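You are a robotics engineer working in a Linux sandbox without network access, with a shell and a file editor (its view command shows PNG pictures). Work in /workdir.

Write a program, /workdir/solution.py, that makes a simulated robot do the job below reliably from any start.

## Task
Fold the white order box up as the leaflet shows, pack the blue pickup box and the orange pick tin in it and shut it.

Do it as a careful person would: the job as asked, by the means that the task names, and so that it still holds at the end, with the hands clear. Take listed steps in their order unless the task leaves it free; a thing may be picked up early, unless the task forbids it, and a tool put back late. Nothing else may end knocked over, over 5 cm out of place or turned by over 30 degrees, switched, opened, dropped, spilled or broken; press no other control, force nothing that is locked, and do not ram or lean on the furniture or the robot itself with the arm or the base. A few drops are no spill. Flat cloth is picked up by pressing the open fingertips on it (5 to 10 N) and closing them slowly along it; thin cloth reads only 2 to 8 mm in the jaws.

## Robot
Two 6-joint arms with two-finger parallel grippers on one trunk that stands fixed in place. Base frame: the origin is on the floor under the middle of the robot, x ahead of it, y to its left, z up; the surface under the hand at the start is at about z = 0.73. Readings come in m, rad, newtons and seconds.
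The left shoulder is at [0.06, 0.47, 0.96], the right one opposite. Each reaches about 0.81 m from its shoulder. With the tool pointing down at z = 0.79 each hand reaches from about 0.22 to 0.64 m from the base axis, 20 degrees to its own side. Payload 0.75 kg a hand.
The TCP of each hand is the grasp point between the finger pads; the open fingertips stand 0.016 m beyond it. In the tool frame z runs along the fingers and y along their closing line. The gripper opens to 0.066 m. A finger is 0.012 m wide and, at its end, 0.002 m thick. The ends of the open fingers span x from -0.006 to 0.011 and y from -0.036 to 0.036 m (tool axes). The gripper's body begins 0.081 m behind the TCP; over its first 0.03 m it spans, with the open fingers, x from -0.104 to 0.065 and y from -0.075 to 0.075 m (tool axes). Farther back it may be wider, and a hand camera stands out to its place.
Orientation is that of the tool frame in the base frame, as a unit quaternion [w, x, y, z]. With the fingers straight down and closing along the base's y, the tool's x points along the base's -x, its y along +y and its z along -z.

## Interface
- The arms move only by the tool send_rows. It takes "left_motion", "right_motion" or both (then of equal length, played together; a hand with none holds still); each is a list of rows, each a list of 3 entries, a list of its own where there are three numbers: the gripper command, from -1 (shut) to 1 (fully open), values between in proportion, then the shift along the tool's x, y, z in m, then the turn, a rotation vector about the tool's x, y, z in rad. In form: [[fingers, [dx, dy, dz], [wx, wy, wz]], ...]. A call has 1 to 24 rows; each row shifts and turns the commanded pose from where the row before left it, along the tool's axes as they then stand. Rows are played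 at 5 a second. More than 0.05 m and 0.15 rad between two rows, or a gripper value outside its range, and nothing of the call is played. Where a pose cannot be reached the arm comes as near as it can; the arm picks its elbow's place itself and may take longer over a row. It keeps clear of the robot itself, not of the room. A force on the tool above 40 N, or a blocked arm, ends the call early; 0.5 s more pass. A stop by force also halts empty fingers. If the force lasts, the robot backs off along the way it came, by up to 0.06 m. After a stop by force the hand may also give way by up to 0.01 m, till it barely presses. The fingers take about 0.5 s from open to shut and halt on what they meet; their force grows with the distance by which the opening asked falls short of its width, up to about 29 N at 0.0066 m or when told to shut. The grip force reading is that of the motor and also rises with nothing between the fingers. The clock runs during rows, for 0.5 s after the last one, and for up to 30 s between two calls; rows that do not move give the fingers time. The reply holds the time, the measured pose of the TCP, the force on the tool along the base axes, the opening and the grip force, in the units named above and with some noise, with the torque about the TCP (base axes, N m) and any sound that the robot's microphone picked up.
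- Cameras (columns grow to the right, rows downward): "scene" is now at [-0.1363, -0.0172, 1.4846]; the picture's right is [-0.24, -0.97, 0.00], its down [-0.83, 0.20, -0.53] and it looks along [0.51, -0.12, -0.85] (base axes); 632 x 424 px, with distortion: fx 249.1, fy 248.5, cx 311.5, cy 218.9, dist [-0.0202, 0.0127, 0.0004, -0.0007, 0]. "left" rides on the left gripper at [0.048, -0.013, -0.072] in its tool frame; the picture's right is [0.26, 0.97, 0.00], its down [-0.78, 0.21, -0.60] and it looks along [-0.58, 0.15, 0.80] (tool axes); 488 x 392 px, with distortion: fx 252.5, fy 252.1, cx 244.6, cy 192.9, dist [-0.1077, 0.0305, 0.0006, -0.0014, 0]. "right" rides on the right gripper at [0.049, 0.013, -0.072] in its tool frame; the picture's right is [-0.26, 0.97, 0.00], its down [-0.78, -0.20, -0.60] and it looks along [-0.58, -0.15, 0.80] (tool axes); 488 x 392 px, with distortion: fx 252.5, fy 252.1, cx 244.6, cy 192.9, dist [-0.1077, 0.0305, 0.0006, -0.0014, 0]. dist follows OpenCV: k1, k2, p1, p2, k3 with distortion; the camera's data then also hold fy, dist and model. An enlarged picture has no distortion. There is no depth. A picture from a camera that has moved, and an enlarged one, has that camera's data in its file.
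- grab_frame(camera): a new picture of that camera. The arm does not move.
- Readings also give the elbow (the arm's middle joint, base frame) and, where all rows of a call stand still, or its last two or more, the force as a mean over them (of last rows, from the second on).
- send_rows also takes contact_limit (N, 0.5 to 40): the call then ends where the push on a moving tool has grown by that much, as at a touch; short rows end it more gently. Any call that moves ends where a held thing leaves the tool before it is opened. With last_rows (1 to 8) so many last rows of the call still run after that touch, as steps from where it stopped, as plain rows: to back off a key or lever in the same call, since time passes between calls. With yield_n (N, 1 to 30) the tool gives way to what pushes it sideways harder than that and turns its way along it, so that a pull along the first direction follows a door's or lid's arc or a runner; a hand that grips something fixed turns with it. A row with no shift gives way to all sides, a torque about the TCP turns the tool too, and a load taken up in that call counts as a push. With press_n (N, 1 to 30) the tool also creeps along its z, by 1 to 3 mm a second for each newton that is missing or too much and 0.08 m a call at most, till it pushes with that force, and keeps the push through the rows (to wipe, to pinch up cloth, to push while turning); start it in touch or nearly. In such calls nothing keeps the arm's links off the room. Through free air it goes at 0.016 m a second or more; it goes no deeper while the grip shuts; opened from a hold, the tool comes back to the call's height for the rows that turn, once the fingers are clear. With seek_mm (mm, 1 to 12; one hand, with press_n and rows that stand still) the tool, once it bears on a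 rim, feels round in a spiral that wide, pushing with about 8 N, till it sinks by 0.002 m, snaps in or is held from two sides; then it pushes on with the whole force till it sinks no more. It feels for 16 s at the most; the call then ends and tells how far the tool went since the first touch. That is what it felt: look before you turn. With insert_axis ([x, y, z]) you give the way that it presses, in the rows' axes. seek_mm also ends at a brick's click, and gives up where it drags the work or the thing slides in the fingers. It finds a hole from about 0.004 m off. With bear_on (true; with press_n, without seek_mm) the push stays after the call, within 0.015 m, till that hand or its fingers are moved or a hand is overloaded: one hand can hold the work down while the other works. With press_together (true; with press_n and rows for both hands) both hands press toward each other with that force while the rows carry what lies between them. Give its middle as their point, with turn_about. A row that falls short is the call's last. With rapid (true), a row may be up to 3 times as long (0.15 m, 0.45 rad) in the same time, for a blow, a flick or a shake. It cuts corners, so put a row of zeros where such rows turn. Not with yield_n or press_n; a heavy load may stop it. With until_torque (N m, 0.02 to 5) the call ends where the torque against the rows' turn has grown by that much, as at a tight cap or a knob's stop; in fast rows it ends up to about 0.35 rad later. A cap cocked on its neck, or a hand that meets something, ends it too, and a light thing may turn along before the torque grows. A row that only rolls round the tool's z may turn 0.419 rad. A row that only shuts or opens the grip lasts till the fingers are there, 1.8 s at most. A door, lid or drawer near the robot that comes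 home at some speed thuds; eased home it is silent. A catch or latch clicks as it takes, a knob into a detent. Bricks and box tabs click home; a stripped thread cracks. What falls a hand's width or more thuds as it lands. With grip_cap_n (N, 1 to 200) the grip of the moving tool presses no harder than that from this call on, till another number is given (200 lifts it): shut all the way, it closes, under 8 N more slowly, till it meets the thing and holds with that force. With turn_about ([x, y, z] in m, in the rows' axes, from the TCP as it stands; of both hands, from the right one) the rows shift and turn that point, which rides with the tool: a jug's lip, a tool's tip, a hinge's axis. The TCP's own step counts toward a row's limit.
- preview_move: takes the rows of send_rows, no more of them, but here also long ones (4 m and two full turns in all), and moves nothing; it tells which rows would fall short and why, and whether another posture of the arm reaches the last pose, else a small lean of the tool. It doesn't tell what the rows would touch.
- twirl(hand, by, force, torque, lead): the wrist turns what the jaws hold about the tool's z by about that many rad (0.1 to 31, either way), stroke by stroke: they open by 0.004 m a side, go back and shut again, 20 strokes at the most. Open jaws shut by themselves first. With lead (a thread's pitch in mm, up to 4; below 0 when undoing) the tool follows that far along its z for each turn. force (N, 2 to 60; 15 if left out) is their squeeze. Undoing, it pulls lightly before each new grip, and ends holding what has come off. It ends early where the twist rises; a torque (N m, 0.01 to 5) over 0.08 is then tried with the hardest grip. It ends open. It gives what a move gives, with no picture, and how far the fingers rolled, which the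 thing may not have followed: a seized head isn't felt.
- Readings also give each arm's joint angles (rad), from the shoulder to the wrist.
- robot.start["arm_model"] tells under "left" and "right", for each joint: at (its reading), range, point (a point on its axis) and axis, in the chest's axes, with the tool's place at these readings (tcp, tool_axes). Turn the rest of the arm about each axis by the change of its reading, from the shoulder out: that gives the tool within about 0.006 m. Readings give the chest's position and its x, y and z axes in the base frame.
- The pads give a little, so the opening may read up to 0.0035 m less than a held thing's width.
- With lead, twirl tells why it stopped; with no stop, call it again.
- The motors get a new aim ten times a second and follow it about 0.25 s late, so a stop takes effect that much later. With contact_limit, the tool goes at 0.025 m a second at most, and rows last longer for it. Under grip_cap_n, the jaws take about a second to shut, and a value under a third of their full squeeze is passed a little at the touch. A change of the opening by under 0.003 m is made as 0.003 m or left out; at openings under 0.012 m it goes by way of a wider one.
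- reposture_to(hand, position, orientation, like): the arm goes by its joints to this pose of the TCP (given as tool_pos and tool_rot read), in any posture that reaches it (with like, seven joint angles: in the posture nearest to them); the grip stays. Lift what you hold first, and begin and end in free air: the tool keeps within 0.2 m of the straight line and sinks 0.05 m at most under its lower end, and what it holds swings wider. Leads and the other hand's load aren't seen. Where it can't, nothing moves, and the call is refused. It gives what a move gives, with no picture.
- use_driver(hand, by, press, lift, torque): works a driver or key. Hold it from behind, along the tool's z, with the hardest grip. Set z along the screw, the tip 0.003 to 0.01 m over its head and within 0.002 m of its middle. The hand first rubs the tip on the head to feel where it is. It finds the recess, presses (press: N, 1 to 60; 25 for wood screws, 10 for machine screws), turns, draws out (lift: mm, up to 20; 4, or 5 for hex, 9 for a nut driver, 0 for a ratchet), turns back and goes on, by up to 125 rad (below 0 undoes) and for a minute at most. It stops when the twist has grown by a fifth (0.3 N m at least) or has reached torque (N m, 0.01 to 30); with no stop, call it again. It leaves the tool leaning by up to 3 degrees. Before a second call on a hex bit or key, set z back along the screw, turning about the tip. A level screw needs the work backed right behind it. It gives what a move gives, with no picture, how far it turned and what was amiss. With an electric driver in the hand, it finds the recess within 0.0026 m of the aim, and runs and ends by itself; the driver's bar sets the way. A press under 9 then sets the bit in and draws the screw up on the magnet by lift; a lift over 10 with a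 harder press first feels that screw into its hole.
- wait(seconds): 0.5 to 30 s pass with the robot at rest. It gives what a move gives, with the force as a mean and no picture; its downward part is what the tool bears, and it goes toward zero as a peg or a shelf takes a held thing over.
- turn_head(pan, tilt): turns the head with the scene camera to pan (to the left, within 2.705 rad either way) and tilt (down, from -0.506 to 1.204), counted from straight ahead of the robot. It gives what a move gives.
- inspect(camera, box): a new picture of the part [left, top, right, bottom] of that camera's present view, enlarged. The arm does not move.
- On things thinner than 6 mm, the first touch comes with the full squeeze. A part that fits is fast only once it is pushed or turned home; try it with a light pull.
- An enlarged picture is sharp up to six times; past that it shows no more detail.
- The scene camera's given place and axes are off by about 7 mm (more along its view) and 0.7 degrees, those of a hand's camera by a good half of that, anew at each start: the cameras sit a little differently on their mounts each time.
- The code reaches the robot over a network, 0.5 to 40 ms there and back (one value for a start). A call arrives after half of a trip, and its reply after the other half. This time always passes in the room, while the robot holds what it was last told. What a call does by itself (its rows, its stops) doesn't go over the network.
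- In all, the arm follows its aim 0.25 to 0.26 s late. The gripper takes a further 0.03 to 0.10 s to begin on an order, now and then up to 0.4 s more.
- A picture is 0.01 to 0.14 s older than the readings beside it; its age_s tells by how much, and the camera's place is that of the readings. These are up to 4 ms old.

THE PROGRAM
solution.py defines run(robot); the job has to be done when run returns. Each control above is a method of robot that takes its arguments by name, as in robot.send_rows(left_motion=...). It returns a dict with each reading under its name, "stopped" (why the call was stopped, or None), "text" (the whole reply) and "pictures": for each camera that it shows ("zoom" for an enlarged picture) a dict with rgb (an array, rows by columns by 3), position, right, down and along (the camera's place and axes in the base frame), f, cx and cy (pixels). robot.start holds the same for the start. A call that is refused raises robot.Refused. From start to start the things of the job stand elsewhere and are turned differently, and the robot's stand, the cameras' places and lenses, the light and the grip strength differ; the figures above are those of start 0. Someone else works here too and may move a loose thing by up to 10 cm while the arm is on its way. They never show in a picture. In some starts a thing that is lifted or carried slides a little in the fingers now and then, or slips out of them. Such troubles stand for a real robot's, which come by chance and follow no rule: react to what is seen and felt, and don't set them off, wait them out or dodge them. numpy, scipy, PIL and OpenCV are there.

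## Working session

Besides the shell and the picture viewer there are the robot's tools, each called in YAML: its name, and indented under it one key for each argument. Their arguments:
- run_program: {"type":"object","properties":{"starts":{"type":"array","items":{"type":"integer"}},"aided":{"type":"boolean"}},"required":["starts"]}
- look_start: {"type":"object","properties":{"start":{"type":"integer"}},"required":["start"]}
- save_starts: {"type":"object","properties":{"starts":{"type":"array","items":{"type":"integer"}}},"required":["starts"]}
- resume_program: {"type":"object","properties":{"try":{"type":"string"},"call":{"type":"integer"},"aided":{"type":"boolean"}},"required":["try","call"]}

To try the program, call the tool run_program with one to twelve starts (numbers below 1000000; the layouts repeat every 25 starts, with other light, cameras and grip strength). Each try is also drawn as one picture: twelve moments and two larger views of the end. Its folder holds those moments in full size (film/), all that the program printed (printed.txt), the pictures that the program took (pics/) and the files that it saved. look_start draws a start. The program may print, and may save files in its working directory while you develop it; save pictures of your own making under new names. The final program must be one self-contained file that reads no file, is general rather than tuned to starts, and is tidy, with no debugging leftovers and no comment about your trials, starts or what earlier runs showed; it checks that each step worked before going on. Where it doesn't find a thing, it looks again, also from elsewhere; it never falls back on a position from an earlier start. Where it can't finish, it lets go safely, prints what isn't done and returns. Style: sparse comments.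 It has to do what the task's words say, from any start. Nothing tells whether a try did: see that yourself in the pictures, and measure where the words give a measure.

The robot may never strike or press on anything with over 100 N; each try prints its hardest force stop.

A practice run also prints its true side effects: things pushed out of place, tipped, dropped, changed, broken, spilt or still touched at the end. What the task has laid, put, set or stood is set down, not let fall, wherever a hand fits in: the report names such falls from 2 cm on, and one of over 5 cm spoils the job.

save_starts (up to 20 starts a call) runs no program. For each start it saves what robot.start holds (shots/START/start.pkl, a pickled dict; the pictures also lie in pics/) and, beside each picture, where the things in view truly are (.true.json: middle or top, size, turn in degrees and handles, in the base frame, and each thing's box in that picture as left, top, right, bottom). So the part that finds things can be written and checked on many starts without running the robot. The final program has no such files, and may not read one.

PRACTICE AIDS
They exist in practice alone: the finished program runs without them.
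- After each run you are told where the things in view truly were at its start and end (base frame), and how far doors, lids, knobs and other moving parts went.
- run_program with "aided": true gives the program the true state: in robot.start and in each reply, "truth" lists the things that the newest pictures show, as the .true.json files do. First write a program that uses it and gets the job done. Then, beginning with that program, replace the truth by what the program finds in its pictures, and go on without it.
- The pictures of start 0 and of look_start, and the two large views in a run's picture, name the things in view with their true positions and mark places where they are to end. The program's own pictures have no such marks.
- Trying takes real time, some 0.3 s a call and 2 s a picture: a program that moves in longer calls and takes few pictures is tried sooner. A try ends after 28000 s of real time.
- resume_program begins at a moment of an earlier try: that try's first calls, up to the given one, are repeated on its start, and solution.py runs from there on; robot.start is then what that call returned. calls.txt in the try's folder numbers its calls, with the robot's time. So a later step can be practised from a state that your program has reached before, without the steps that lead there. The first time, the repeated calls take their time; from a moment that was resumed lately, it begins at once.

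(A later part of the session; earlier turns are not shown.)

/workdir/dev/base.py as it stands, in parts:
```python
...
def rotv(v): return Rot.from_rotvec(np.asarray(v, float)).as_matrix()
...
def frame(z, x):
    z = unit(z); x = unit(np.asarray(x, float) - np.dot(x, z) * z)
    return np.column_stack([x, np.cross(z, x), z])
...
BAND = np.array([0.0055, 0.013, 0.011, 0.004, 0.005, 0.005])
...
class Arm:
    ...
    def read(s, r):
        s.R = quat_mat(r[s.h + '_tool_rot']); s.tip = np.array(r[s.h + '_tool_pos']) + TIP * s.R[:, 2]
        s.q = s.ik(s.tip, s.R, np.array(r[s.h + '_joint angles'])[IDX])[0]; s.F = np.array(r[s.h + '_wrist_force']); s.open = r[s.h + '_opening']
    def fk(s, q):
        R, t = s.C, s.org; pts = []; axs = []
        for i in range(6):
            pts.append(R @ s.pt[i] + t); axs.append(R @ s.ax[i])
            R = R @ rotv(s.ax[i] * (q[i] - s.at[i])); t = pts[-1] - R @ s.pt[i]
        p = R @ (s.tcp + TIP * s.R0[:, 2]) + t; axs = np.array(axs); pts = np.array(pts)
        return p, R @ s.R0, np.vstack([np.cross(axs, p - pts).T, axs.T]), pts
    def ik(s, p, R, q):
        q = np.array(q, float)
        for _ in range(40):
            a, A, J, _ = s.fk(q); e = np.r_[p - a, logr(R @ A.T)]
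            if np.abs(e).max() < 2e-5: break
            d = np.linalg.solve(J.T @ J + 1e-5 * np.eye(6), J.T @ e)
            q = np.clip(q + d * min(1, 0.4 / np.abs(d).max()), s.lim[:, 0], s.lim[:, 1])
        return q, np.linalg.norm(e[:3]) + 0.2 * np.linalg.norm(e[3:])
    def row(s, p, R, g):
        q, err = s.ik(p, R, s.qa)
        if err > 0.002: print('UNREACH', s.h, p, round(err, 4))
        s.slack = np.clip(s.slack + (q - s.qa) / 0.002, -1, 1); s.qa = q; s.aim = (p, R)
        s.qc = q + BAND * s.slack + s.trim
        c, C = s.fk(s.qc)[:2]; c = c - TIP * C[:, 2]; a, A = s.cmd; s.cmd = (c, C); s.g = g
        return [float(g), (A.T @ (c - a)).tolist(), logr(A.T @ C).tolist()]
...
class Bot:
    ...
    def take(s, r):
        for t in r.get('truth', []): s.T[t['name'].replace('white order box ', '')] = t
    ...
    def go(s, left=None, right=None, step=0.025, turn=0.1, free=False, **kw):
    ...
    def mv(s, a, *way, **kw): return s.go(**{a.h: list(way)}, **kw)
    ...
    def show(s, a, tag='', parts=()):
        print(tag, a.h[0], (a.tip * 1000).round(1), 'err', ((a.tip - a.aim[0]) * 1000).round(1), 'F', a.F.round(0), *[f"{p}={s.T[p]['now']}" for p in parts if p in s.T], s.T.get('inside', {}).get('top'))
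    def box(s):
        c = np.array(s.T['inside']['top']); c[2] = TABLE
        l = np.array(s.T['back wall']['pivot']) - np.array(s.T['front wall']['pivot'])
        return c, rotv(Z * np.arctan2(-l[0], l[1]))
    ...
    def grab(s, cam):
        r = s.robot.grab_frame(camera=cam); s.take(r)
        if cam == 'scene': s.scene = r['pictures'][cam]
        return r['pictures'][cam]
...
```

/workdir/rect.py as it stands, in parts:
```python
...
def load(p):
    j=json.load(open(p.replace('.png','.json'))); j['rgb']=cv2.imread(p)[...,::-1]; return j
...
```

```bash
cd /workdir && cat dev/base.py && cat dev/e3.py && ls runs && cat mock.py mont.py rect.py
```

```text
import numpy as np, cv2, json, pickle
from scipy.spatial.transform import Rotation as Rot
np.set_printoptions(precision=4, suppress=True, linewidth=200)
Z = np.array([0, 0, 1.0])
TABLE = 0.73
def unit(v):
    v = np.asarray(v, float); return v / np.linalg.norm(v)
def quat_mat(q): return Rot.from_quat([q[1], q[2], q[3], q[0]]).as_matrix()
def rotv(v): return Rot.from_rotvec(np.asarray(v, float)).as_matrix()
def logr(R): return Rot.from_matrix(R).as_rotvec()
def frame(z, x):
    z = unit(z); x = unit(np.asarray(x, float) - np.dot(x, z) * z)
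    return np.column_stack([x, np.cross(z, x), z])
DOWN = frame([0, 0, -1], [-1, 0, 0])
IDX = [0, 1, 3, 4, 5, 6]
BAND = np.array([0.0055, 0.013, 0.011, 0.004, 0.005, 0.005])
TIP = 0.016
class Arm:
    def __init__(s, start, h):
        m = start['arm_model'][h]; s.h = h
        s.at = np.array(m['at'])[IDX]; s.lim = np.array(m['range'])[IDX]
        s.pt = np.array(m['point'])[IDX]; s.ax = np.array([unit(m['axis'][i]) for i in IDX])
        s.tcp = np.array(m['tcp']); s.R0 = Rot.from_matrix(np.array(m['tool_axes']).T).as_matrix()
        s.org = np.array(start['chest position']); s.C = np.array(start['chest axes']).T
        s.read(start); s.cmd = (s.tip - TIP * s.R[:, 2], s.R); s.aim = (s.tip, s.R); s.qa = s.q.copy(); s.qc = s.q.copy()
        s.slack = np.zeros(6); s.trim = np.array([0, -0.005, 0.002, -0.005, 0, 0.]) ; s.g = 1.0
    def read(s, r):
        s.R = quat_mat(r[s.h + '_tool_rot']); s.tip = np.array(r[s.h + '_tool_pos']) + TIP * s.R[:, 2]
        s.q = s.ik(s.tip, s.R, np.array(r[s.h + '_joint angles'])[IDX])[0]; s.F = np.array(r[s.h + '_wrist_force']); s.open = r[s.h + '_opening']
    def fk(s, q):
        R, t = s.C, s.org; pts = []; axs = []
        for i in range(6):
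            pts.append(R @ s.pt[i] + t); axs.append(R @ s.ax[i])
            R = R @ rotv(s.ax[i] * (q[i] - s.at[i])); t = pts[-1] - R @ s.pt[i]
        p = R @ (s.tcp + TIP * s.R0[:, 2]) + t; axs = np.array(axs); pts = np.array(pts)
        return p, R @ s.R0, np.vstack([np.cross(axs, p - pts).T, axs.T]), pts
    def ik(s, p, R, q):
        q = np.array(q, float)
        for _ in range(40):
            a, A, J, _ = s.fk(q); e = np.r_[p - a, logr(R @ A.T)]
            if np.abs(e).max() < 2e-5: break
            d = np.linalg.solve(J.T @ J + 1e-5 * np.eye(6), J.T @ e)
            q = np.clip(q + d * min(1, 0.4 / np.abs(d).max()), s.lim[:, 0], s.lim[:, 1])
        return q, np.linalg.norm(e[:3]) + 0.2 * np.linalg.norm(e[3:])
    def row(s, p, R, g):
        q, err = s.ik(p, R, s.qa)
        if err > 0.002: print('UNREACH', s.h, p, round(err, 4))
        s.slack = np.clip(s.slack + (q - s.qa) / 0.002, -1, 1); s.qa = q; s.aim = (p, R)
        s.qc = q + BAND * s.slack + s.trim
        c, C = s.fk(s.qc)[:2]; c = c - TIP * C[:, 2]; a, A = s.cmd; s.cmd = (c, C); s.g = g
        return [float(g), (A.T @ (c - a)).tolist(), logr(A.T @ C).tolist()]
    def learn(s, q0):
        moved = (s.q - q0) * s.slack > 0.002
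        s.trim = np.where(moved & (np.abs(s.slack) > 0.99), s.trim + np.clip(s.qa - s.q, -0.012, 0.012), s.trim)
        s.qa = s.q.copy()
    def relax(s):
        s.qa = s.q.copy(); s.slack[:] = 0; s.aim = (s.tip, s.R)
class Bot:
    def __init__(s, robot, start=None):
        s.robot = robot; s.r = robot.start; s.T = {}
        s.L, s.R = s.arms = [Arm(robot.start, h) for h in ('left', 'right')]
        s.scene = robot.start['pictures'].get('scene'); s.take(s.r)
    def take(s, r):
        for t in r.get('truth', []): s.T[t['name'].replace('white order box ', '')] = t
    def path(s, a, way, step, turn):
        p, R = a.aim; out = []
        for w in way:
            q = np.asarray(w[0], float); Q = w[1] if len(w) > 1 and w[1] is not None else R
            g = w[2] if len(w) > 2 else (out[-1][2] if out else a.g)
            v = logr(R.T @ Q)
            n = max(1, int(np.ceil(max(np.linalg.norm(q - p) / step, np.linalg.norm(v) / turn) - 1e-6)))
            out += [(p + (q - p) * (i + 1) / n, R @ rotv(v * (i + 1) / n), g) for i in range(n)]
            p, R = q, Q
        return out
    def go(s, left=None, right=None, step=0.025, turn=0.1, free=False, **kw):
        P = {a: s.path(a, w, step, turn) for a, w in zip(s.arms, (left, right)) if w}
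        n = max(len(v) for v in P.values())
        for a in P: P[a] += [P[a][-1]] * (n - len(P[a]))
        q0 = {a: a.q for a in P}
        for i in range(0, n, 24):
            s.r = s.robot.send_rows(**{a.h + '_motion': [a.row(*w) for w in P[a][i:i + 24]] for a in P}, **kw)
            for a in s.arms: a.read(s.r)
            s.take(s.r)
            if s.r['stopped']:
                print('STOP', s.r['stopped'])
                for a in P: a.cmd = (a.tip - TIP * a.R[:, 2], a.R); a.relax()
                break
            extra = [l for l in s.r['text'].split('\n') if not l.startswith(('left_', 'right_', 'left joints', 'right joints', 'time', 'chest', 'head', 'truth', 'stops so'))]
            if extra: print('TEXT', extra)
        if free:
            for a in P: a.learn(q0[a])
        return s.r
    def mv(s, a, *way, **kw): return s.go(**{a.h: list(way)}, **kw)
    def touch(s, a, step=0.002, most=0.03):
        for i in range(int(most / step)):
            z = a.tip[2]
            s.mv(a, (a.aim[0] - Z * step,))
            if z - a.tip[2] < 0.3 * step and a.tip[2] - a.aim[0][2] > 0.002: return True
        return False
    def show(s, a, tag='', parts=()):
        print(tag, a.h[0], (a.tip * 1000).round(1), 'err', ((a.tip - a.aim[0]) * 1000).round(1), 'F', a.F.round(0), *[f"{p}={s.T[p]['now']}" for p in parts if p in s.T], s.T.get('inside', {}).get('top'))
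    def box(s):
        c = np.array(s.T['inside']['top']); c[2] = TABLE
        l = np.array(s.T['back wall']['pivot']) - np.array(s.T['front wall']['pivot'])
        return c, rotv(Z * np.arctan2(-l[0], l[1]))
    def zoom(s, P, half):
        pic = s.scene
        c = project(pic, P); w = half * pic['f'] / np.dot(np.asarray(P) - pic['position'], pic['along'])
        r = s.robot.inspect(camera='scene', box=[int(c[0] - w), int(c[1] - w * 0.67), int(c[0] + w), int(c[1] + w * 0.67)])
        s.take(r); return r['pictures']['zoom']
    def grab(s, cam):
        r = s.robot.grab_frame(camera=cam); s.take(r)
        if cam == 'scene': s.scene = r['pictures'][cam]
        return r['pictures'][cam]
def project(pic, P):
    d = np.asarray(P, float) - np.array(pic['position'])
    z = d @ np.array(pic['along']); x = d @ np.array(pic['right']) / z; y = d @ np.array(pic['down']) / z
    if 'dist' in pic:
        k1, k2, p1, p2, k3 = pic['dist']; r2 = x * x + y * y; g = 1 + k1 * r2 + k2 * r2 * r2 + k3 * r2 ** 3
        x, y = x * g + 2 * p1 * x * y + p2 * (r2 + 2 * x * x), y * g + p1 * (r2 + 2 * y * y) + 2 * p2 * x * y
    return np.stack([pic['f'] * x + pic['cx'], pic.get('fy', pic['f']) * y + pic['cy']], -1)
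def run(robot):
    b = Bot(robot); L, R = b.arms
    c, B = b.box(); W = lambda u, v, z: c + B @ np.array([u, v, z]) / 1000
    RR = B @ frame([0, 0.7, -1], [0, -1, 0]); RL = B @ frame([0.1, -0.1, -1], [0, 1, 0])
    off = RL[:, 1] * 0.033 * np.sign(RL[:, 1] @ B[:, 0]); F = lambda *a: W(*a) + off
    b.go(left=[(F(-150, 20, 150), RL, 1), (F(-150, 20, 30),)], right=[(W(70, -10, 150), RR, -1), (W(70, -10, 30),)], free=True)
    for z in (16, 8):
        b.go(left=[(F(-150, 20, z),)], right=[(W(70, -10, z + 3),)], free=True, step=0.01)
    b.touch(R); b.show(R, 'touch'); b.mv(R, (R.aim[0] - Z * 0.022,), step=0.005); b.show(R, 'press')
    b.touch(L); L.relax(); b.mv(L, L.aim); b.show(L, 'relax')
    b.mv(L, (*L.aim, -1), (*L.aim, -1), (*L.aim, -1), (*L.aim, -1), grip_cap_n=4); b.show(L, 'close'); print(L.open, b.r['left_grasp_force'])
    b.grab('left')
    p0 = L.tip.copy(); e0 = W(-141.8, 20, 1.5)
    for ph in (5, 10, 20, 30, 45, 60, 75, 90, 105, 120, 135):
        r = 50.3; a = np.radians(ph)
        b.mv(L, (p0 + W(-91.5 - r * np.cos(a), 20, 1.5 + r * np.sin(a)) - e0,), step=0.004); b.show(L, (ph, L.open), ['left side'])
        if ph in (20, 60, 120): b.grab('left')
    b.mv(L, (*L.aim, 1),(F(-130, 20, 100),)); b.show(L, 'off', ['left side'])
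    b.take(robot.wait(seconds=9)); b.show(L, 'wait', ['left side'])
    b.mv(R, (R.tip + Z * 0.1,), (W(0, -250, 150),)); b.grab('scene')
    c, B = b.box()
    zs = []
    def ori(t): return B @ frame([-np.sin(np.radians(t)), -0.3, -np.cos(np.radians(t))], [0, 1, 0])
    for t in (8, -4):
        b.mv(L, (W(115, 20, 60), ori(t), 1), (W(115, 20, 20),), free=True); b.mv(L, (W(115, 20, 12),), free=True); b.touch(L)
        y = L.R[:, 1] * np.sign(L.R[:, 1] @ B[:, 0]); zs.append((np.degrees(np.arcsin(-y[2])), L.tip[2])); b.mv(L, (L.tip + Z * 0.01,))
    (t1, z1), (t2, z2) = zs; k = 0.034 * np.pi / 180
    t = (t1 + t2) / 2 - (z1 - z2) / (2 * k); print(zs, t)
    b.mv(L, (W(115, 20, 20), ori(t * 1.04 - 0.3)), free=True); b.mv(L, (W(115, 20, 10),), free=True); b.touch(L); b.mv(L, (L.aim[0] - Z * 0.008,), step=0.004); b.show(L, 'press')
    b.grab('left')
    b.mv(L, (*L.aim, -1), (*L.aim, -1), (*L.aim, -1), (*L.aim, -1), grip_cap_n=5); b.show(L, 'close'); print(L.open, b.r['left_grasp_force'])
    y = L.R[:, 1] * np.sign(L.R[:, 1] @ B[:, 0]); p0, R0 = L.aim; piv = p0 - y * L.open / 2
    for t in (3, 6, 10, 20, 30, 40):
        Q = rotv(-B[:, 1] * np.radians(t))
        b.mv(L, (piv + Q @ y * L.open / 2, Q @ R0), turn=0.04); b.show(L, (t, L.open), ['right side'])
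        if t in (10, 40): b.grab('left')
    b.mv(L, (*L.aim, 1), (*L.aim, 1), (L.tip + Z * 0.05,)); b.zoom(W(0, 0, 30), 0.2); b.show(L, 'off', ['right side', 'left side'])
003_start10
004_start10
005_start10
006_start10
007_start14
008_start14
009_start14
010_start10
011_start10
012_start10
013_start20
014_start20
014_start7
import sys,pickle,json,runpy,copy,numpy as np
sys.path.insert(0,'dev'); import base
class Mock:
    class Refused(Exception): pass
    def __init__(s,n):
        s.start=pickle.load(open(f'shots/{n}/start.pkl','rb')); T={}
        for c in ['scene','left','right']:
            for x in json.load(open(f'shots/{n}/pics/000_{c}.true.json'))['things']: T[x['name']]=x
        s.start['truth']=list(T.values()); s.r=copy.deepcopy(s.start); s.A={h:base.Arm(s.start,h) for h in('left','right')}; s.n=0
    def send_rows(s,**kw):
        s.n+=1
        for h,a in s.A.items():
            p,R=a.cmd
            for g,d,w in kw.get(h+'_motion',[]):
                if np.linalg.norm(d)>0.05 or np.linalg.norm(w)>0.15: print('TOOFAR',h,s.n,d,w)
                p=p+R@d; R=R@base.rotv(w); a.q=a.ik(p+0.016*R[:,2],R,a.q)[0]
            a.cmd=(p,R); s.r[h+'_tool_pos']=list(p); s.r[h+'_tool_rot']=list(np.roll(base.Rot.from_matrix(R).as_quat(),1)); s.r[h+'_joint angles']=list(np.insert(a.q,2,0))
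        return copy.copy(s.r)
    def __getattr__(s,k):
        def f(**kw):
            r=copy.copy(s.r); r['pictures']=dict(r['pictures'],zoom=r['pictures']['scene']); return r
        return f
runpy.run_path('solution.py')['run'](Mock(int(sys.argv[1])))
import sys,glob,cv2,numpy as np
d=sorted(glob.glob('runs/*'))[-1] if sys.argv[1]=='last' else glob.glob('runs/%s*'%sys.argv[1])[0]
pat=sys.argv[2] if len(sys.argv)>2 else 'zoom'
f=sorted(x for x in glob.glob(d+'/pics/*.png') if any(p in x.split('/')[-1] for p in pat.split(',')) and '000_' not in x)
if len(sys.argv)>3: f=eval('f['+sys.argv[3]+']')
W=int(sys.argv[4]) if len(sys.argv)>4 else 520
ims=[]
for x in f:
    im=cv2.imread(x); im=cv2.resize(im,(W,int(W*0.7)),interpolation=cv2.INTER_AREA); im=(255*(im/255.)**0.8).astype(np.uint8)
    cv2.putText(im,x.split('/')[-1][:-4],(4,16),0,0.5,(0,255,255),1); ims.append(im)
n=min(len(ims),1600//W if len(ims)!=4 else 2)
while len(ims)%n: ims.append(ims[0]*0)
cv2.imwrite('v/m.png',np.vstack([np.hstack(ims[i:i+n]) for i in range(0,len(ims),n)])); print(d,len(f))
import json,cv2,numpy as np,sys
def load(p):
    j=json.load(open(p.replace('.png','.json'))); j['rgb']=cv2.imread(p)[...,::-1]; return j
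def project(pic,P):
    d=np.asarray(P,float)-np.array(pic['position'])
    z=d@np.array(pic['along']); x=d@np.array(pic['right'])/z; y=d@np.array(pic['down'])/z
    if 'dist' in pic:
        k1,k2,p1,p2,k3=pic['dist']; r2=x*x+y*y; g=1+k1*r2+k2*r2*r2+k3*r2**3
        x,y=x*g+2*p1*x*y+p2*(r2+2*x*x), y*g+p1*(r2+2*y*y)+2*p2*x*y
    return np.stack([pic['f']*x+pic['cx'],pic.get('fy',pic['f'])*y+pic['cy']],-1)
def rect(pic,c,a,z=0.733,res=0.0004,ur=(-0.17,0.17),vr=(-0.23,0.39)):
    u=np.arange(ur[1],ur[0],-res); v=np.arange(vr[1],vr[0],-res)
    U,V=np.meshgrid(u,v,indexing='ij')
    P=np.stack([c[0]+U*np.cos(a)-V*np.sin(a),c[1]+U*np.sin(a)+V*np.cos(a),U*0+z],-1)
    m=project(pic,P).astype(np.float32)
    return cv2.remap(np.ascontiguousarray(pic['rgb']),m[...,0],m[...,1],cv2.INTER_CUBIC)
if __name__=='__main__':
    cv2.imwrite('v/a.png',rect(load('runs/004_start10/pics/015_zoom.png'),(0.447,0.115),np.radians(2.1))[...,::-1])
```

View /workdir/start0/pics/000_scene.png

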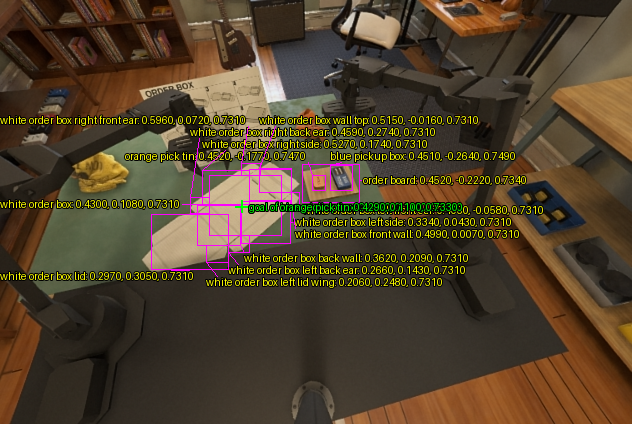

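```bash
cd /workdir && ls v runs/004_start10/pics runs/003_start10/pics runs/005_start10/pics | head -100; python3 -c "
import json
for t in json.load(open('shots/0/pics/000_scene.true.json'))['things']: print(t)
"
```

```text
runs/003_start10/pics:
000_left.json
000_left.png
000_right.json
000_right.png
000_scene.json
000_scene.png
003_scene.json
003_scene.png
004_zoom.json
004_zoom.png

runs/004_start10/pics:
000_left.json
000_left.png
000_right.json
000_right.png
000_scene.json
000_scene.png
002_left.json
002_left.png
003_zoom.json
003_zoom.png
004_zoom.json
004_zoom.png
008_scene.json
008_scene.png
009_zoom.json
009_zoom.png
010_zoom.json
010_zoom.png
011_zoom.json
011_zoom.png
012_zoom.json
012_zoom.png
014_scene.json
014_scene.png
015_zoom.json
015_zoom.png

runs/005_start10/pics:
000_left.json
000_left.png
000_right.json
000_right.png
000_scene.json
000_scene.png
030_left.json
030_left.png

v:
a.png
all.png
b.png
l0.png
m.png
s0.png
{'name': 'white order box', 'centre': [0.43, 0.108, 0.731], 'size': [0.183, 0.193, 0.003], 'yaw': 34.0, 'tilt': 0, 'foot_top_z': [0.73, 0.733], 'box': [209, 175, 281, 235]}
{'name': 'blue pickup box', 'centre': [0.451, -0.264, 0.749], 'size': [0.1, 0.052, 0.021], 'yaw': -178.0, 'tilt': 0, 'foot_top_z': [0.739, 0.76], 'box': [330, 165, 352, 190]}
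{'name': 'white order box inside', 'top': [0.429, 0.11, 0.733], 'size': [0.156, 0.156], 'yaw': 34.0}
{'name': 'orange pick tin', 'centre': [0.452, -0.177, 0.747], 'size': [0.059, 0.041, 0.017], 'yaw': 174.0, 'tilt': 0, 'foot_top_z': [0.739, 0.756], 'box': [312, 175, 325, 190]}
{'name': 'order board', 'centre': [0.452, -0.222, 0.734], 'size': [0.15, 0.19, 0.009], 'yaw': 179.0, 'tilt': 0, 'foot_top_z': [0.73, 0.739], 'box': [302, 164, 359, 202]}
{'name': 'white order box back wall', 'centre': [0.362, 0.209, 0.731], 'moves': 'turns', 'axis': [0.83, 0.56, 0.0], 'pivot': [0.376, 0.188, 0.731], 'now': -0.0, 'shut_open': [90.0, 0.0], 'box': [197, 205, 240, 245]}
{'name': 'white order box left side', 'centre': [0.334, 0.043, 0.731], 'moves': 'turns', 'axis': [-0.56, 0.83, 0.0], 'pivot': [0.355, 0.057, 0.731], 'now': 0.0, 'shut_open': [90.0, 0.0], 'box': [241, 201, 290, 243]}
{'name': 'white order box left back ear', 'centre': [0.266, 0.143, 0.731], 'handles': [[0.262, 0.167, 0.731]], 'moves': 'turns', 'axis': [0.83, 0.56, 0.0], 'pivot': [0.281, 0.12, 0.731], 'now': 0.0, 'shut_open': [90.0, 0.0], 'box': [228, 235, 249, 252]}
{'name': 'white order box right side', 'centre': [0.527, 0.174, 0.731], 'moves': 'turns', 'axis': [0.56, -0.83, 0.0], 'pivot': [0.506, 0.16, 0.731], 'now': 0.0, 'shut_open': [90.0, 0.0], 'box': [202, 170, 249, 204]}
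{'name': 'white order box right back ear', 'centre': [0.459, 0.274, 0.731], 'handles': [[0.443, 0.289, 0.731]], 'moves': 'turns', 'axis': [0.83, 0.56, 0.0], 'pivot': [0.475, 0.251, 0.731], 'now': 0.0, 'shut_open': [90.0, 0.0], 'box': [190, 197, 209, 213]}
{'name': 'white order box front wall', 'centre': [0.499, 0.007, 0.731], 'moves': 'turns', 'axis': [-0.83, -0.56, 0.0], 'pivot': [0.485, 0.028, 0.731], 'now': -0.0, 'shut_open': [90.0, 0.0], 'box': [249, 169, 291, 200]}
{'name': 'white order box lid', 'centre': [0.297, 0.305, 0.731], 'moves': 'turns', 'axis': [0.83, 0.56, 0.0], 'pivot': [0.348, 0.23, 0.731], 'now': -0.0, 'shut_open': [90.0, 0.0], 'box': [151, 214, 228, 269]}
{'name': 'white order box left front ear', 'centre': [0.403, -0.058, 0.731], 'handles': [[0.424, -0.072, 0.731]], 'moves': 'turns', 'axis': [-0.83, -0.56, 0.0], 'pivot': [0.386, -0.035, 0.731], 'now': -0.0, 'shut_open': [90.0, 0.0], 'box': [281, 192, 299, 209]}
{'name': 'white order box wall top', 'centre': [0.515, -0.016, 0.731], 'moves': 'turns', 'axis': [-0.83, -0.56, 0.0], 'pivot': [0.513, -0.013, 0.731], 'now': -0.0, 'shut_open': [90.0, 0.0], 'box': [259, 168, 291, 192]}
{'name': 'white order box left lid wing', 'centre': [0.206, 0.248, 0.731], 'handles': [[0.188, 0.25, 0.731]], 'moves': 'turns', 'axis': [-0.56, 0.83, 0.0], 'pivot': [0.225, 0.257, 0.731], 'now': 0.0, 'shut_open': [90.0, 0.0], 'box': [206, 245, 228, 262]}
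{'name': 'white order box right front ear', 'centre': [0.596, 0.072, 0.731], 'handles': [[0.605, 0.051, 0.731]], 'moves': 'turns', 'axis': [-0.83, -0.56, 0.0], 'pivot': [0.58, 0.097, 0.731], 'now': -0.0, 'shut_open': [90.0, 0.0], 'box': [241, 163, 260, 175]}
```

View /workdir/runs/004_start10/pics/009_zoom.png

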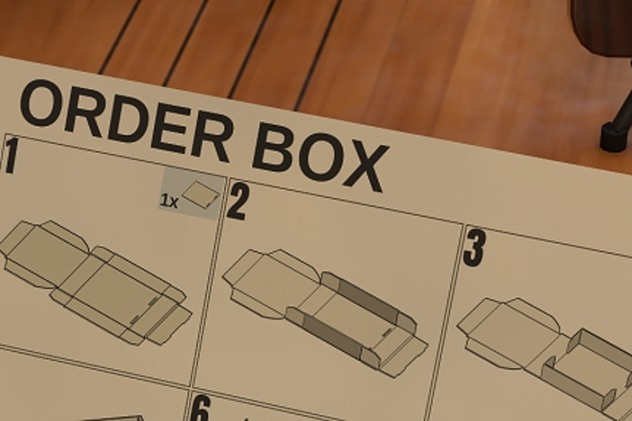

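View /workdir/runs/004_start10/pics/015_zoom.png

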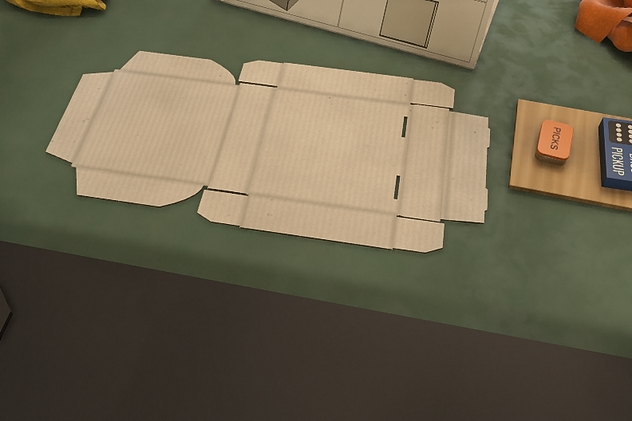

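View /workdir/runs/004_start10/pics/010_zoom.png

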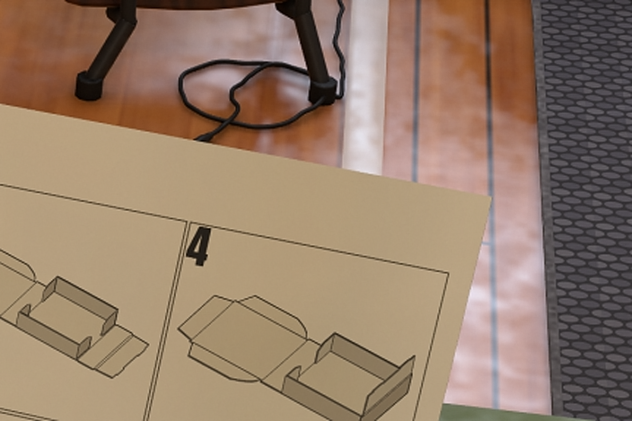

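```bash
cd /workdir && python3 - <<'E'
import json
for n in range(25):
    T={}
    for c in ['scene','left','right']:
        for x in json.load(open(f'shots/{n}/pics/000_{c}.true.json'))['things']: T[x['name']]=x
    b=T['white order box']; print(n,b['centre'][:2],b['yaw'],T['order board']['centre'][:2],T['order board']['yaw'],T['blue pickup box']['centre'][:2],T['blue pickup box']['yaw'],T['orange pick tin']['centre'][:2],T['orange pick tin']['yaw'])
E
cat runs/013_start20/printed.txt | head -50; cat dev/a5.py
```

```text
0 [0.43, 0.108] 34.0 [0.452, -0.222] 179.0 [0.451, -0.264] -178.0 [0.452, -0.177] 174.0
1 [0.33, 0.038] 33.0 [0.498, -0.299] 46.0 [0.468, -0.269] 49.0 [0.53, -0.33] 41.0
2 [0.447, 0.052] -11.0 [0.463, -0.293] 2.0 [0.461, -0.251] 5.0 [0.465, -0.338] -3.0
3 [0.342, 0.038] -3.0 [0.346, -0.311] -45.0 [0.376, -0.282] -42.0 [0.314, -0.343] -50.0
touch r [450.   14.5 736.3] err [1.  1.5 3.3] F [-10. -11.   7.] [0.381, 0.025, 0.733]
press r [458.8  24.4 736.1] err [ 9.8 11.4 25.1] F [ -8. -10.  19.] [0.389, 0.034, 0.733]
relax l [261.6  43.5 733.9] err [-0.1  0.1 -0. ] F [-1.  3.  2.] [0.39, 0.034, 0.733]
close l [261.5  42.5 734.4] err [-0.2 -0.9  0.5] F [-2.  2. -0.] [0.391, 0.035, 0.733]
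0.0 24.6
(5, 0.0) l [261.6  40.6 740.3] err [-0.  -2.   1.6] F [-0.  0. -6.] left side=-0.0 [0.391, 0.035, 0.733]
(10, 0.0) l [262.   39.7 743.9] err [-0.2 -2.8  0.9] F [-1.  0. -6.] left side=-0.0 [0.391, 0.035, 0.733]
(20, 0.0) l [266.   40.4 752.1] err [ 1.5 -2.1  0.5] F [-2. -0. -6.] left side=-0.0 [0.391, 0.036, 0.733]
(30, 0.0) l [269.5  40.7 760.9] err [ 1.3 -1.8  1.4] F [-2.  1. -6.] left side=-0.0 [0.391, 0.036, 0.733]
(45, 0.0) l [276.5  40.7 769.8] err [ 0.3 -1.8 -0.2] F [-2.  0. -6.] left side=-0.0 [0.391, 0.036, 0.733]
(60, 0.0) l [285.7  40.9 778.5] err [-0.9 -1.6  0.5] F [-1.  1. -6.] left side=-0.0 [0.391, 0.036, 0.733]
(75, 0.0) l [298.8  40.5 782.2] err [-0.  -2.  -0.7] F [-6.  9.  2.] left side=-0.0 [0.391, 0.036, 0.733]
(90, 0.0) l [312.2  41.5 784.4] err [ 0.4 -1.1 -0.2] F [-6. 10.  2.] left side=-0.0 [0.391, 0.036, 0.733]
(105, 0.0) l [324.8  41.3 782.8] err [ 0.  -1.3 -0.1] F [-7.  9.  2.] left side=-0.0 [0.391, 0.036, 0.733]
(120, 0.0) l [335.4  40.6 777.1] err [-1.5 -2.  -0.8] F [-7. 10.  3.] left side=-0.0 [0.391, 0.036, 0.733]
(135, 0.0) l [348.1  38.6 769.7] err [ 0.8 -3.9 -0.3] F [-4.  4.  2.] left side=-0.0 [0.391, 0.036, 0.733]
off l [281.2  40.9 833.5] err [-0.6 -2.1  0.3] F [  5. -10.  -2.] left side=-0.0 [0.392, 0.036, 0.733]
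wait l [281.2  40.9 833.5] err [-0.6 -2.1  0.3] F [  5. -10.  -2.] left side=-0.0 [0.392, 0.036, 0.733]
[(np.float64(7.658679378189509), np.float64(0.7430202748941599)), (np.float64(-4.0556582033119835), np.float64(0.738732156641589))] -1.8115934996983998
press l [508.8  49.3 737.7] err [ 4.8 -4.7 11.7] F [-8.  9. 12.] [0.394, 0.029, 0.733]
close l [505.2  42.6 735.8] err [  1.2 -11.4   9.8] F [-11.   8.   8.] [0.418, 0.02, 0.733]
0.0 1.1
(3, 0.0) l [504.5  46.6 735.7] err [ 0.5 -7.4  9.7] F [ 12. -11.   0.] right side=0.0 [0.418, 0.023, 0.733]
(6, 0.0) l [504.5  47.7 735.7] err [ 0.5 -6.3  9.7] F [ 11. -10.  -1.] right side=0.0 [0.418, 0.023, 0.733]
(10, 0.0) l [504.5  48.2 735.4] err [ 0.5 -5.8  9.4] F [10. -9.  0.] right side=0.0 [0.418, 0.024, 0.733]
(20, 0.0) l [504.7  49.2 735.2] err [ 0.7 -4.8  9.2] F [ 8. -6. -0.] right side=0.0 [0.418, 0.024, 0.733]
(30, 0.0) l [506.3  50.2 735. ] err [ 2.3 -3.8  9. ] F [ 5. -6. -1.] right side=0.0 [0.419, 0.023, 0.733]
(40, 0.0) l [507.1  50.4 735.4] err [ 3.1 -3.6  9.4] F [ 0. -0. 10.] right side=0.0 [0.42, 0.023, 0.733]
off l [508.2  51.  785.4] err [ 1.1  0.5 -0. ] F [ 4. -4. -7.] right side=0.0 left side=0.0 [0.409, 0.026, 0.733]
import sys; sys.path.insert(0,'dev')
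from base import *
np.set_printoptions(precision=1)
rowsA={0:[],1:[],2:[]}; Y=[]
for run in ('014_start20','014_start7'):
  log,pics,start,T=pickle.load(open(f'runs/{run}/log.pkl','rb'))
  for h in ('left','right'):
    a=Arm(start,h); print(run,h)
    for k in range(5):
        L=[l[h] for l in log[k*11:k*11+11]]
        E=np.array([l[0][-1]-l[1] for l in L])*1000; s=np.sign(L[5][0][-1]-L[0][0][-1])
        up=E[5]; up2=E[6]; dn=E[10]
        print(np.round(L[3][1]*10),'band',(up2-dn)/2*s,'bias',(up2+dn)/2,'settle',np.abs(up-up2).max().round(1))
        if k==1 and h=='left' and run=='014_start20': print(E*s)
        for l in L:
            J=a.fk(l[1])[2]; dq=l[0][-1]-l[1]
            rowsA[0].append(np.linalg.pinv(J.T)*dq); rowsA[1].append(np.vstack([np.linalg.pinv(J[:3].T),np.zeros((3,6))])*dq)
            Y.append(-np.r_[l[2],l[3]])
Y=np.array(Y); np.set_printoptions(precision=2)
for k in (0,1):
    A=np.array(rowsA[k]).reshape(20,11,6,6); A=A-A.mean(1,keepdims=True); y=Y.reshape(20,11,6); y=y-y.mean(1,keepdims=True)
    K=np.linalg.lstsq(A[:,:,:3].reshape(-1,6),y[:,:,:3].ravel(),rcond=None)[0]; print(k,K,np.std(A@K-y,(0,1)),y.std((0,1)))Traceback (most recent call last):
  File "<stdin>", line 6, in <module>
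KeyError: 'order board'
```

```bash
cd /workdir && python3 - <<'E'
import re
s=open('dev/base.py').read()
s=s.replace("TIP = 0.016\n","TIP = 0.016\nKP = np.array([43, 265, 227, 10.4, 37, 10.4])\n")
s=s.replace("""    def row(s, p, R, g):
        q, err = s.ik(p, R, s.qa)
        if err > 0.002: print('UNREACH', s.h, p, round(err, 4))
        s.slack = np.clip(s.slack + (q - s.qa) / 0.002, -1, 1); s.qa = q; s.aim = (p, R)
        s.qc = q + BAND * s.slack + s.trim
""","""    def row(s, p, R, g, F):
        q, err = s.ik(p, R, s.qa)
        if err > 0.002: print('UNREACH', s.h, p, round(err, 4))
        load = s.fk(q)[2][:3].T @ F / KP
        s.slack = np.clip(s.slack + (q - s.qa + s.soft * (load - s.load)) / 0.002, -1, 1); s.qa = q; s.aim = (p, R); s.load = load; s.push = F
        s.qc = q + BAND * s.slack + s.trim + load
""")
s=s.replace("s.g = 1.0\n","s.g = 1.0\n        s.load = np.zeros(6); s.push = np.zeros(3); s.soft = 1.0\n")
s=s.replace("""        p, R = a.aim; out = []
""","""        p, R = a.aim; out = []; F = a.push
""")
s=s.replace("""            g = w[2] if len(w) > 2 else (out[-1][2] if out else a.g)
""","""            g = w[2] if len(w) > 2 and w[2] is not None else (out[-1][2] if out else a.g)
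            G = np.asarray(w[3], float) if len(w) > 3 else F
""")
s=s.replace("np.linalg.norm(v) / turn) - 1e-6","np.linalg.norm(v) / turn, np.linalg.norm(G - F) / 3) - 1e-6")
s=s.replace("R @ rotv(v * (i + 1) / n), g) for i in range(n)]\n            p, R = q, Q","R @ rotv(v * (i + 1) / n), g, F + (G - F) * (i + 1) / n) for i in range(n)]\n            p, R, F = q, Q, G")
s=s.replace("s.qa = s.q.copy(); s.slack[:] = 0; s.aim = (s.tip, s.R)","s.qa = s.q.copy(); s.slack[:] = 0; s.aim = (s.tip, s.R); s.load = np.zeros(6); s.push = np.zeros(3)")
open('dev/base.py','w').write(s)
E
cat > dev/e6.py <<'E'
def run(robot):
    b = Bot(robot); L, R = b.arms
    c, B = b.box(); W = lambda u, v, z: c + B @ np.array([u, v, z]) / 1000
    RR = B @ frame([0, 0.7, -1], [0, -1, 0]); RL = B @ frame([0.16, -0.1, -1], [0, 1, 0])
    off = RL[:, 1] * 0.033 * np.sign(RL[:, 1] @ B[:, 0]); F = lambda *a: W(*a) + off
    U = B[:, 0]; S = ['left side']
    b.go(left=[(F(-150, 10, 150), RL, 1), (F(-150, 10, 30),)], right=[(W(50, 0, 150), RR, -1), (W(50, 0, 30),)], free=True)
    b.go(left=[(F(-150, 10, 15),)], right=[(W(50, 0, 15),)], free=True, step=0.01)
    b.mv(R, (W(50, 0, 4),), (W(50, 0, 4), None, None, -18 * Z), step=0.005); b.show(R, 'press')
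    c, B = b.box(); b.grab('left')
    for k, (fu, rate) in enumerate(((3, 0.001), (6, 0.001))):
        c, B = b.box()
        b.mv(L, (F(-149, 10, 15),), (F(-149, 10, 0),), (F(-149, 10, 0), None, None, -4 * Z), step=0.004); b.show(L, 'down', S)
        z0 = L.tip[2] - F(0, 0, 0)[2]; z0 *= 1000; print(z0)
        b.mv(L, (F(-142, 10, z0), None, None, -4 * Z + fu * U), step=0.002); b.show(L, 'load', S)
        b.mv(L, *[(F(-142, 10, z0), None, None, f * Z + fu * U) for f in (-3, -2, -1, 0, 0.5, 1)]); b.show(L, 'unload', S)
        b.grab('left')
        for ph in (3, 6, 10, 15, 20, 30, 45, 60, 75, 90):
            a = np.radians(ph); r = 50.3
            b.mv(L, (F(-91.5 - r * np.cos(a), 10, z0 + r * np.sin(min(a, 0.7))), None, None, (fu * U + Z) * (1 if ph < 40 else 0.3)), step=0.002); b.show(L, ph, S)
            if ph in (20, 60): b.grab('left')
            if ph >= 20 and b.T['left side']['now'] < 3: break
        if b.T['left side']['now'] > 10: break
        b.mv(L, (F(-149, 10, 20), None, None, 0 * Z))
    else:
        return
    for du in (0, 20, 30, 40):
        b.mv(L, (F(-93 + du, 10, z0 + 25), None, None, 0 * Z), step=0.004); b.show(L, ('push', du), S)
        b.mv(L, (F(-150, 10, z0 + 25),), step=0.01); b.show(L, 'back', S)
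        b.take(robot.wait(seconds=4)); b.show(L, 'wait', S)
        b.grab('left')
E
cat dev/base.py dev/e6.py > solution.py && python3 mock.py 20 | grep -E "UNR|TOO|Err"; echo ok
```

```text
ok
```

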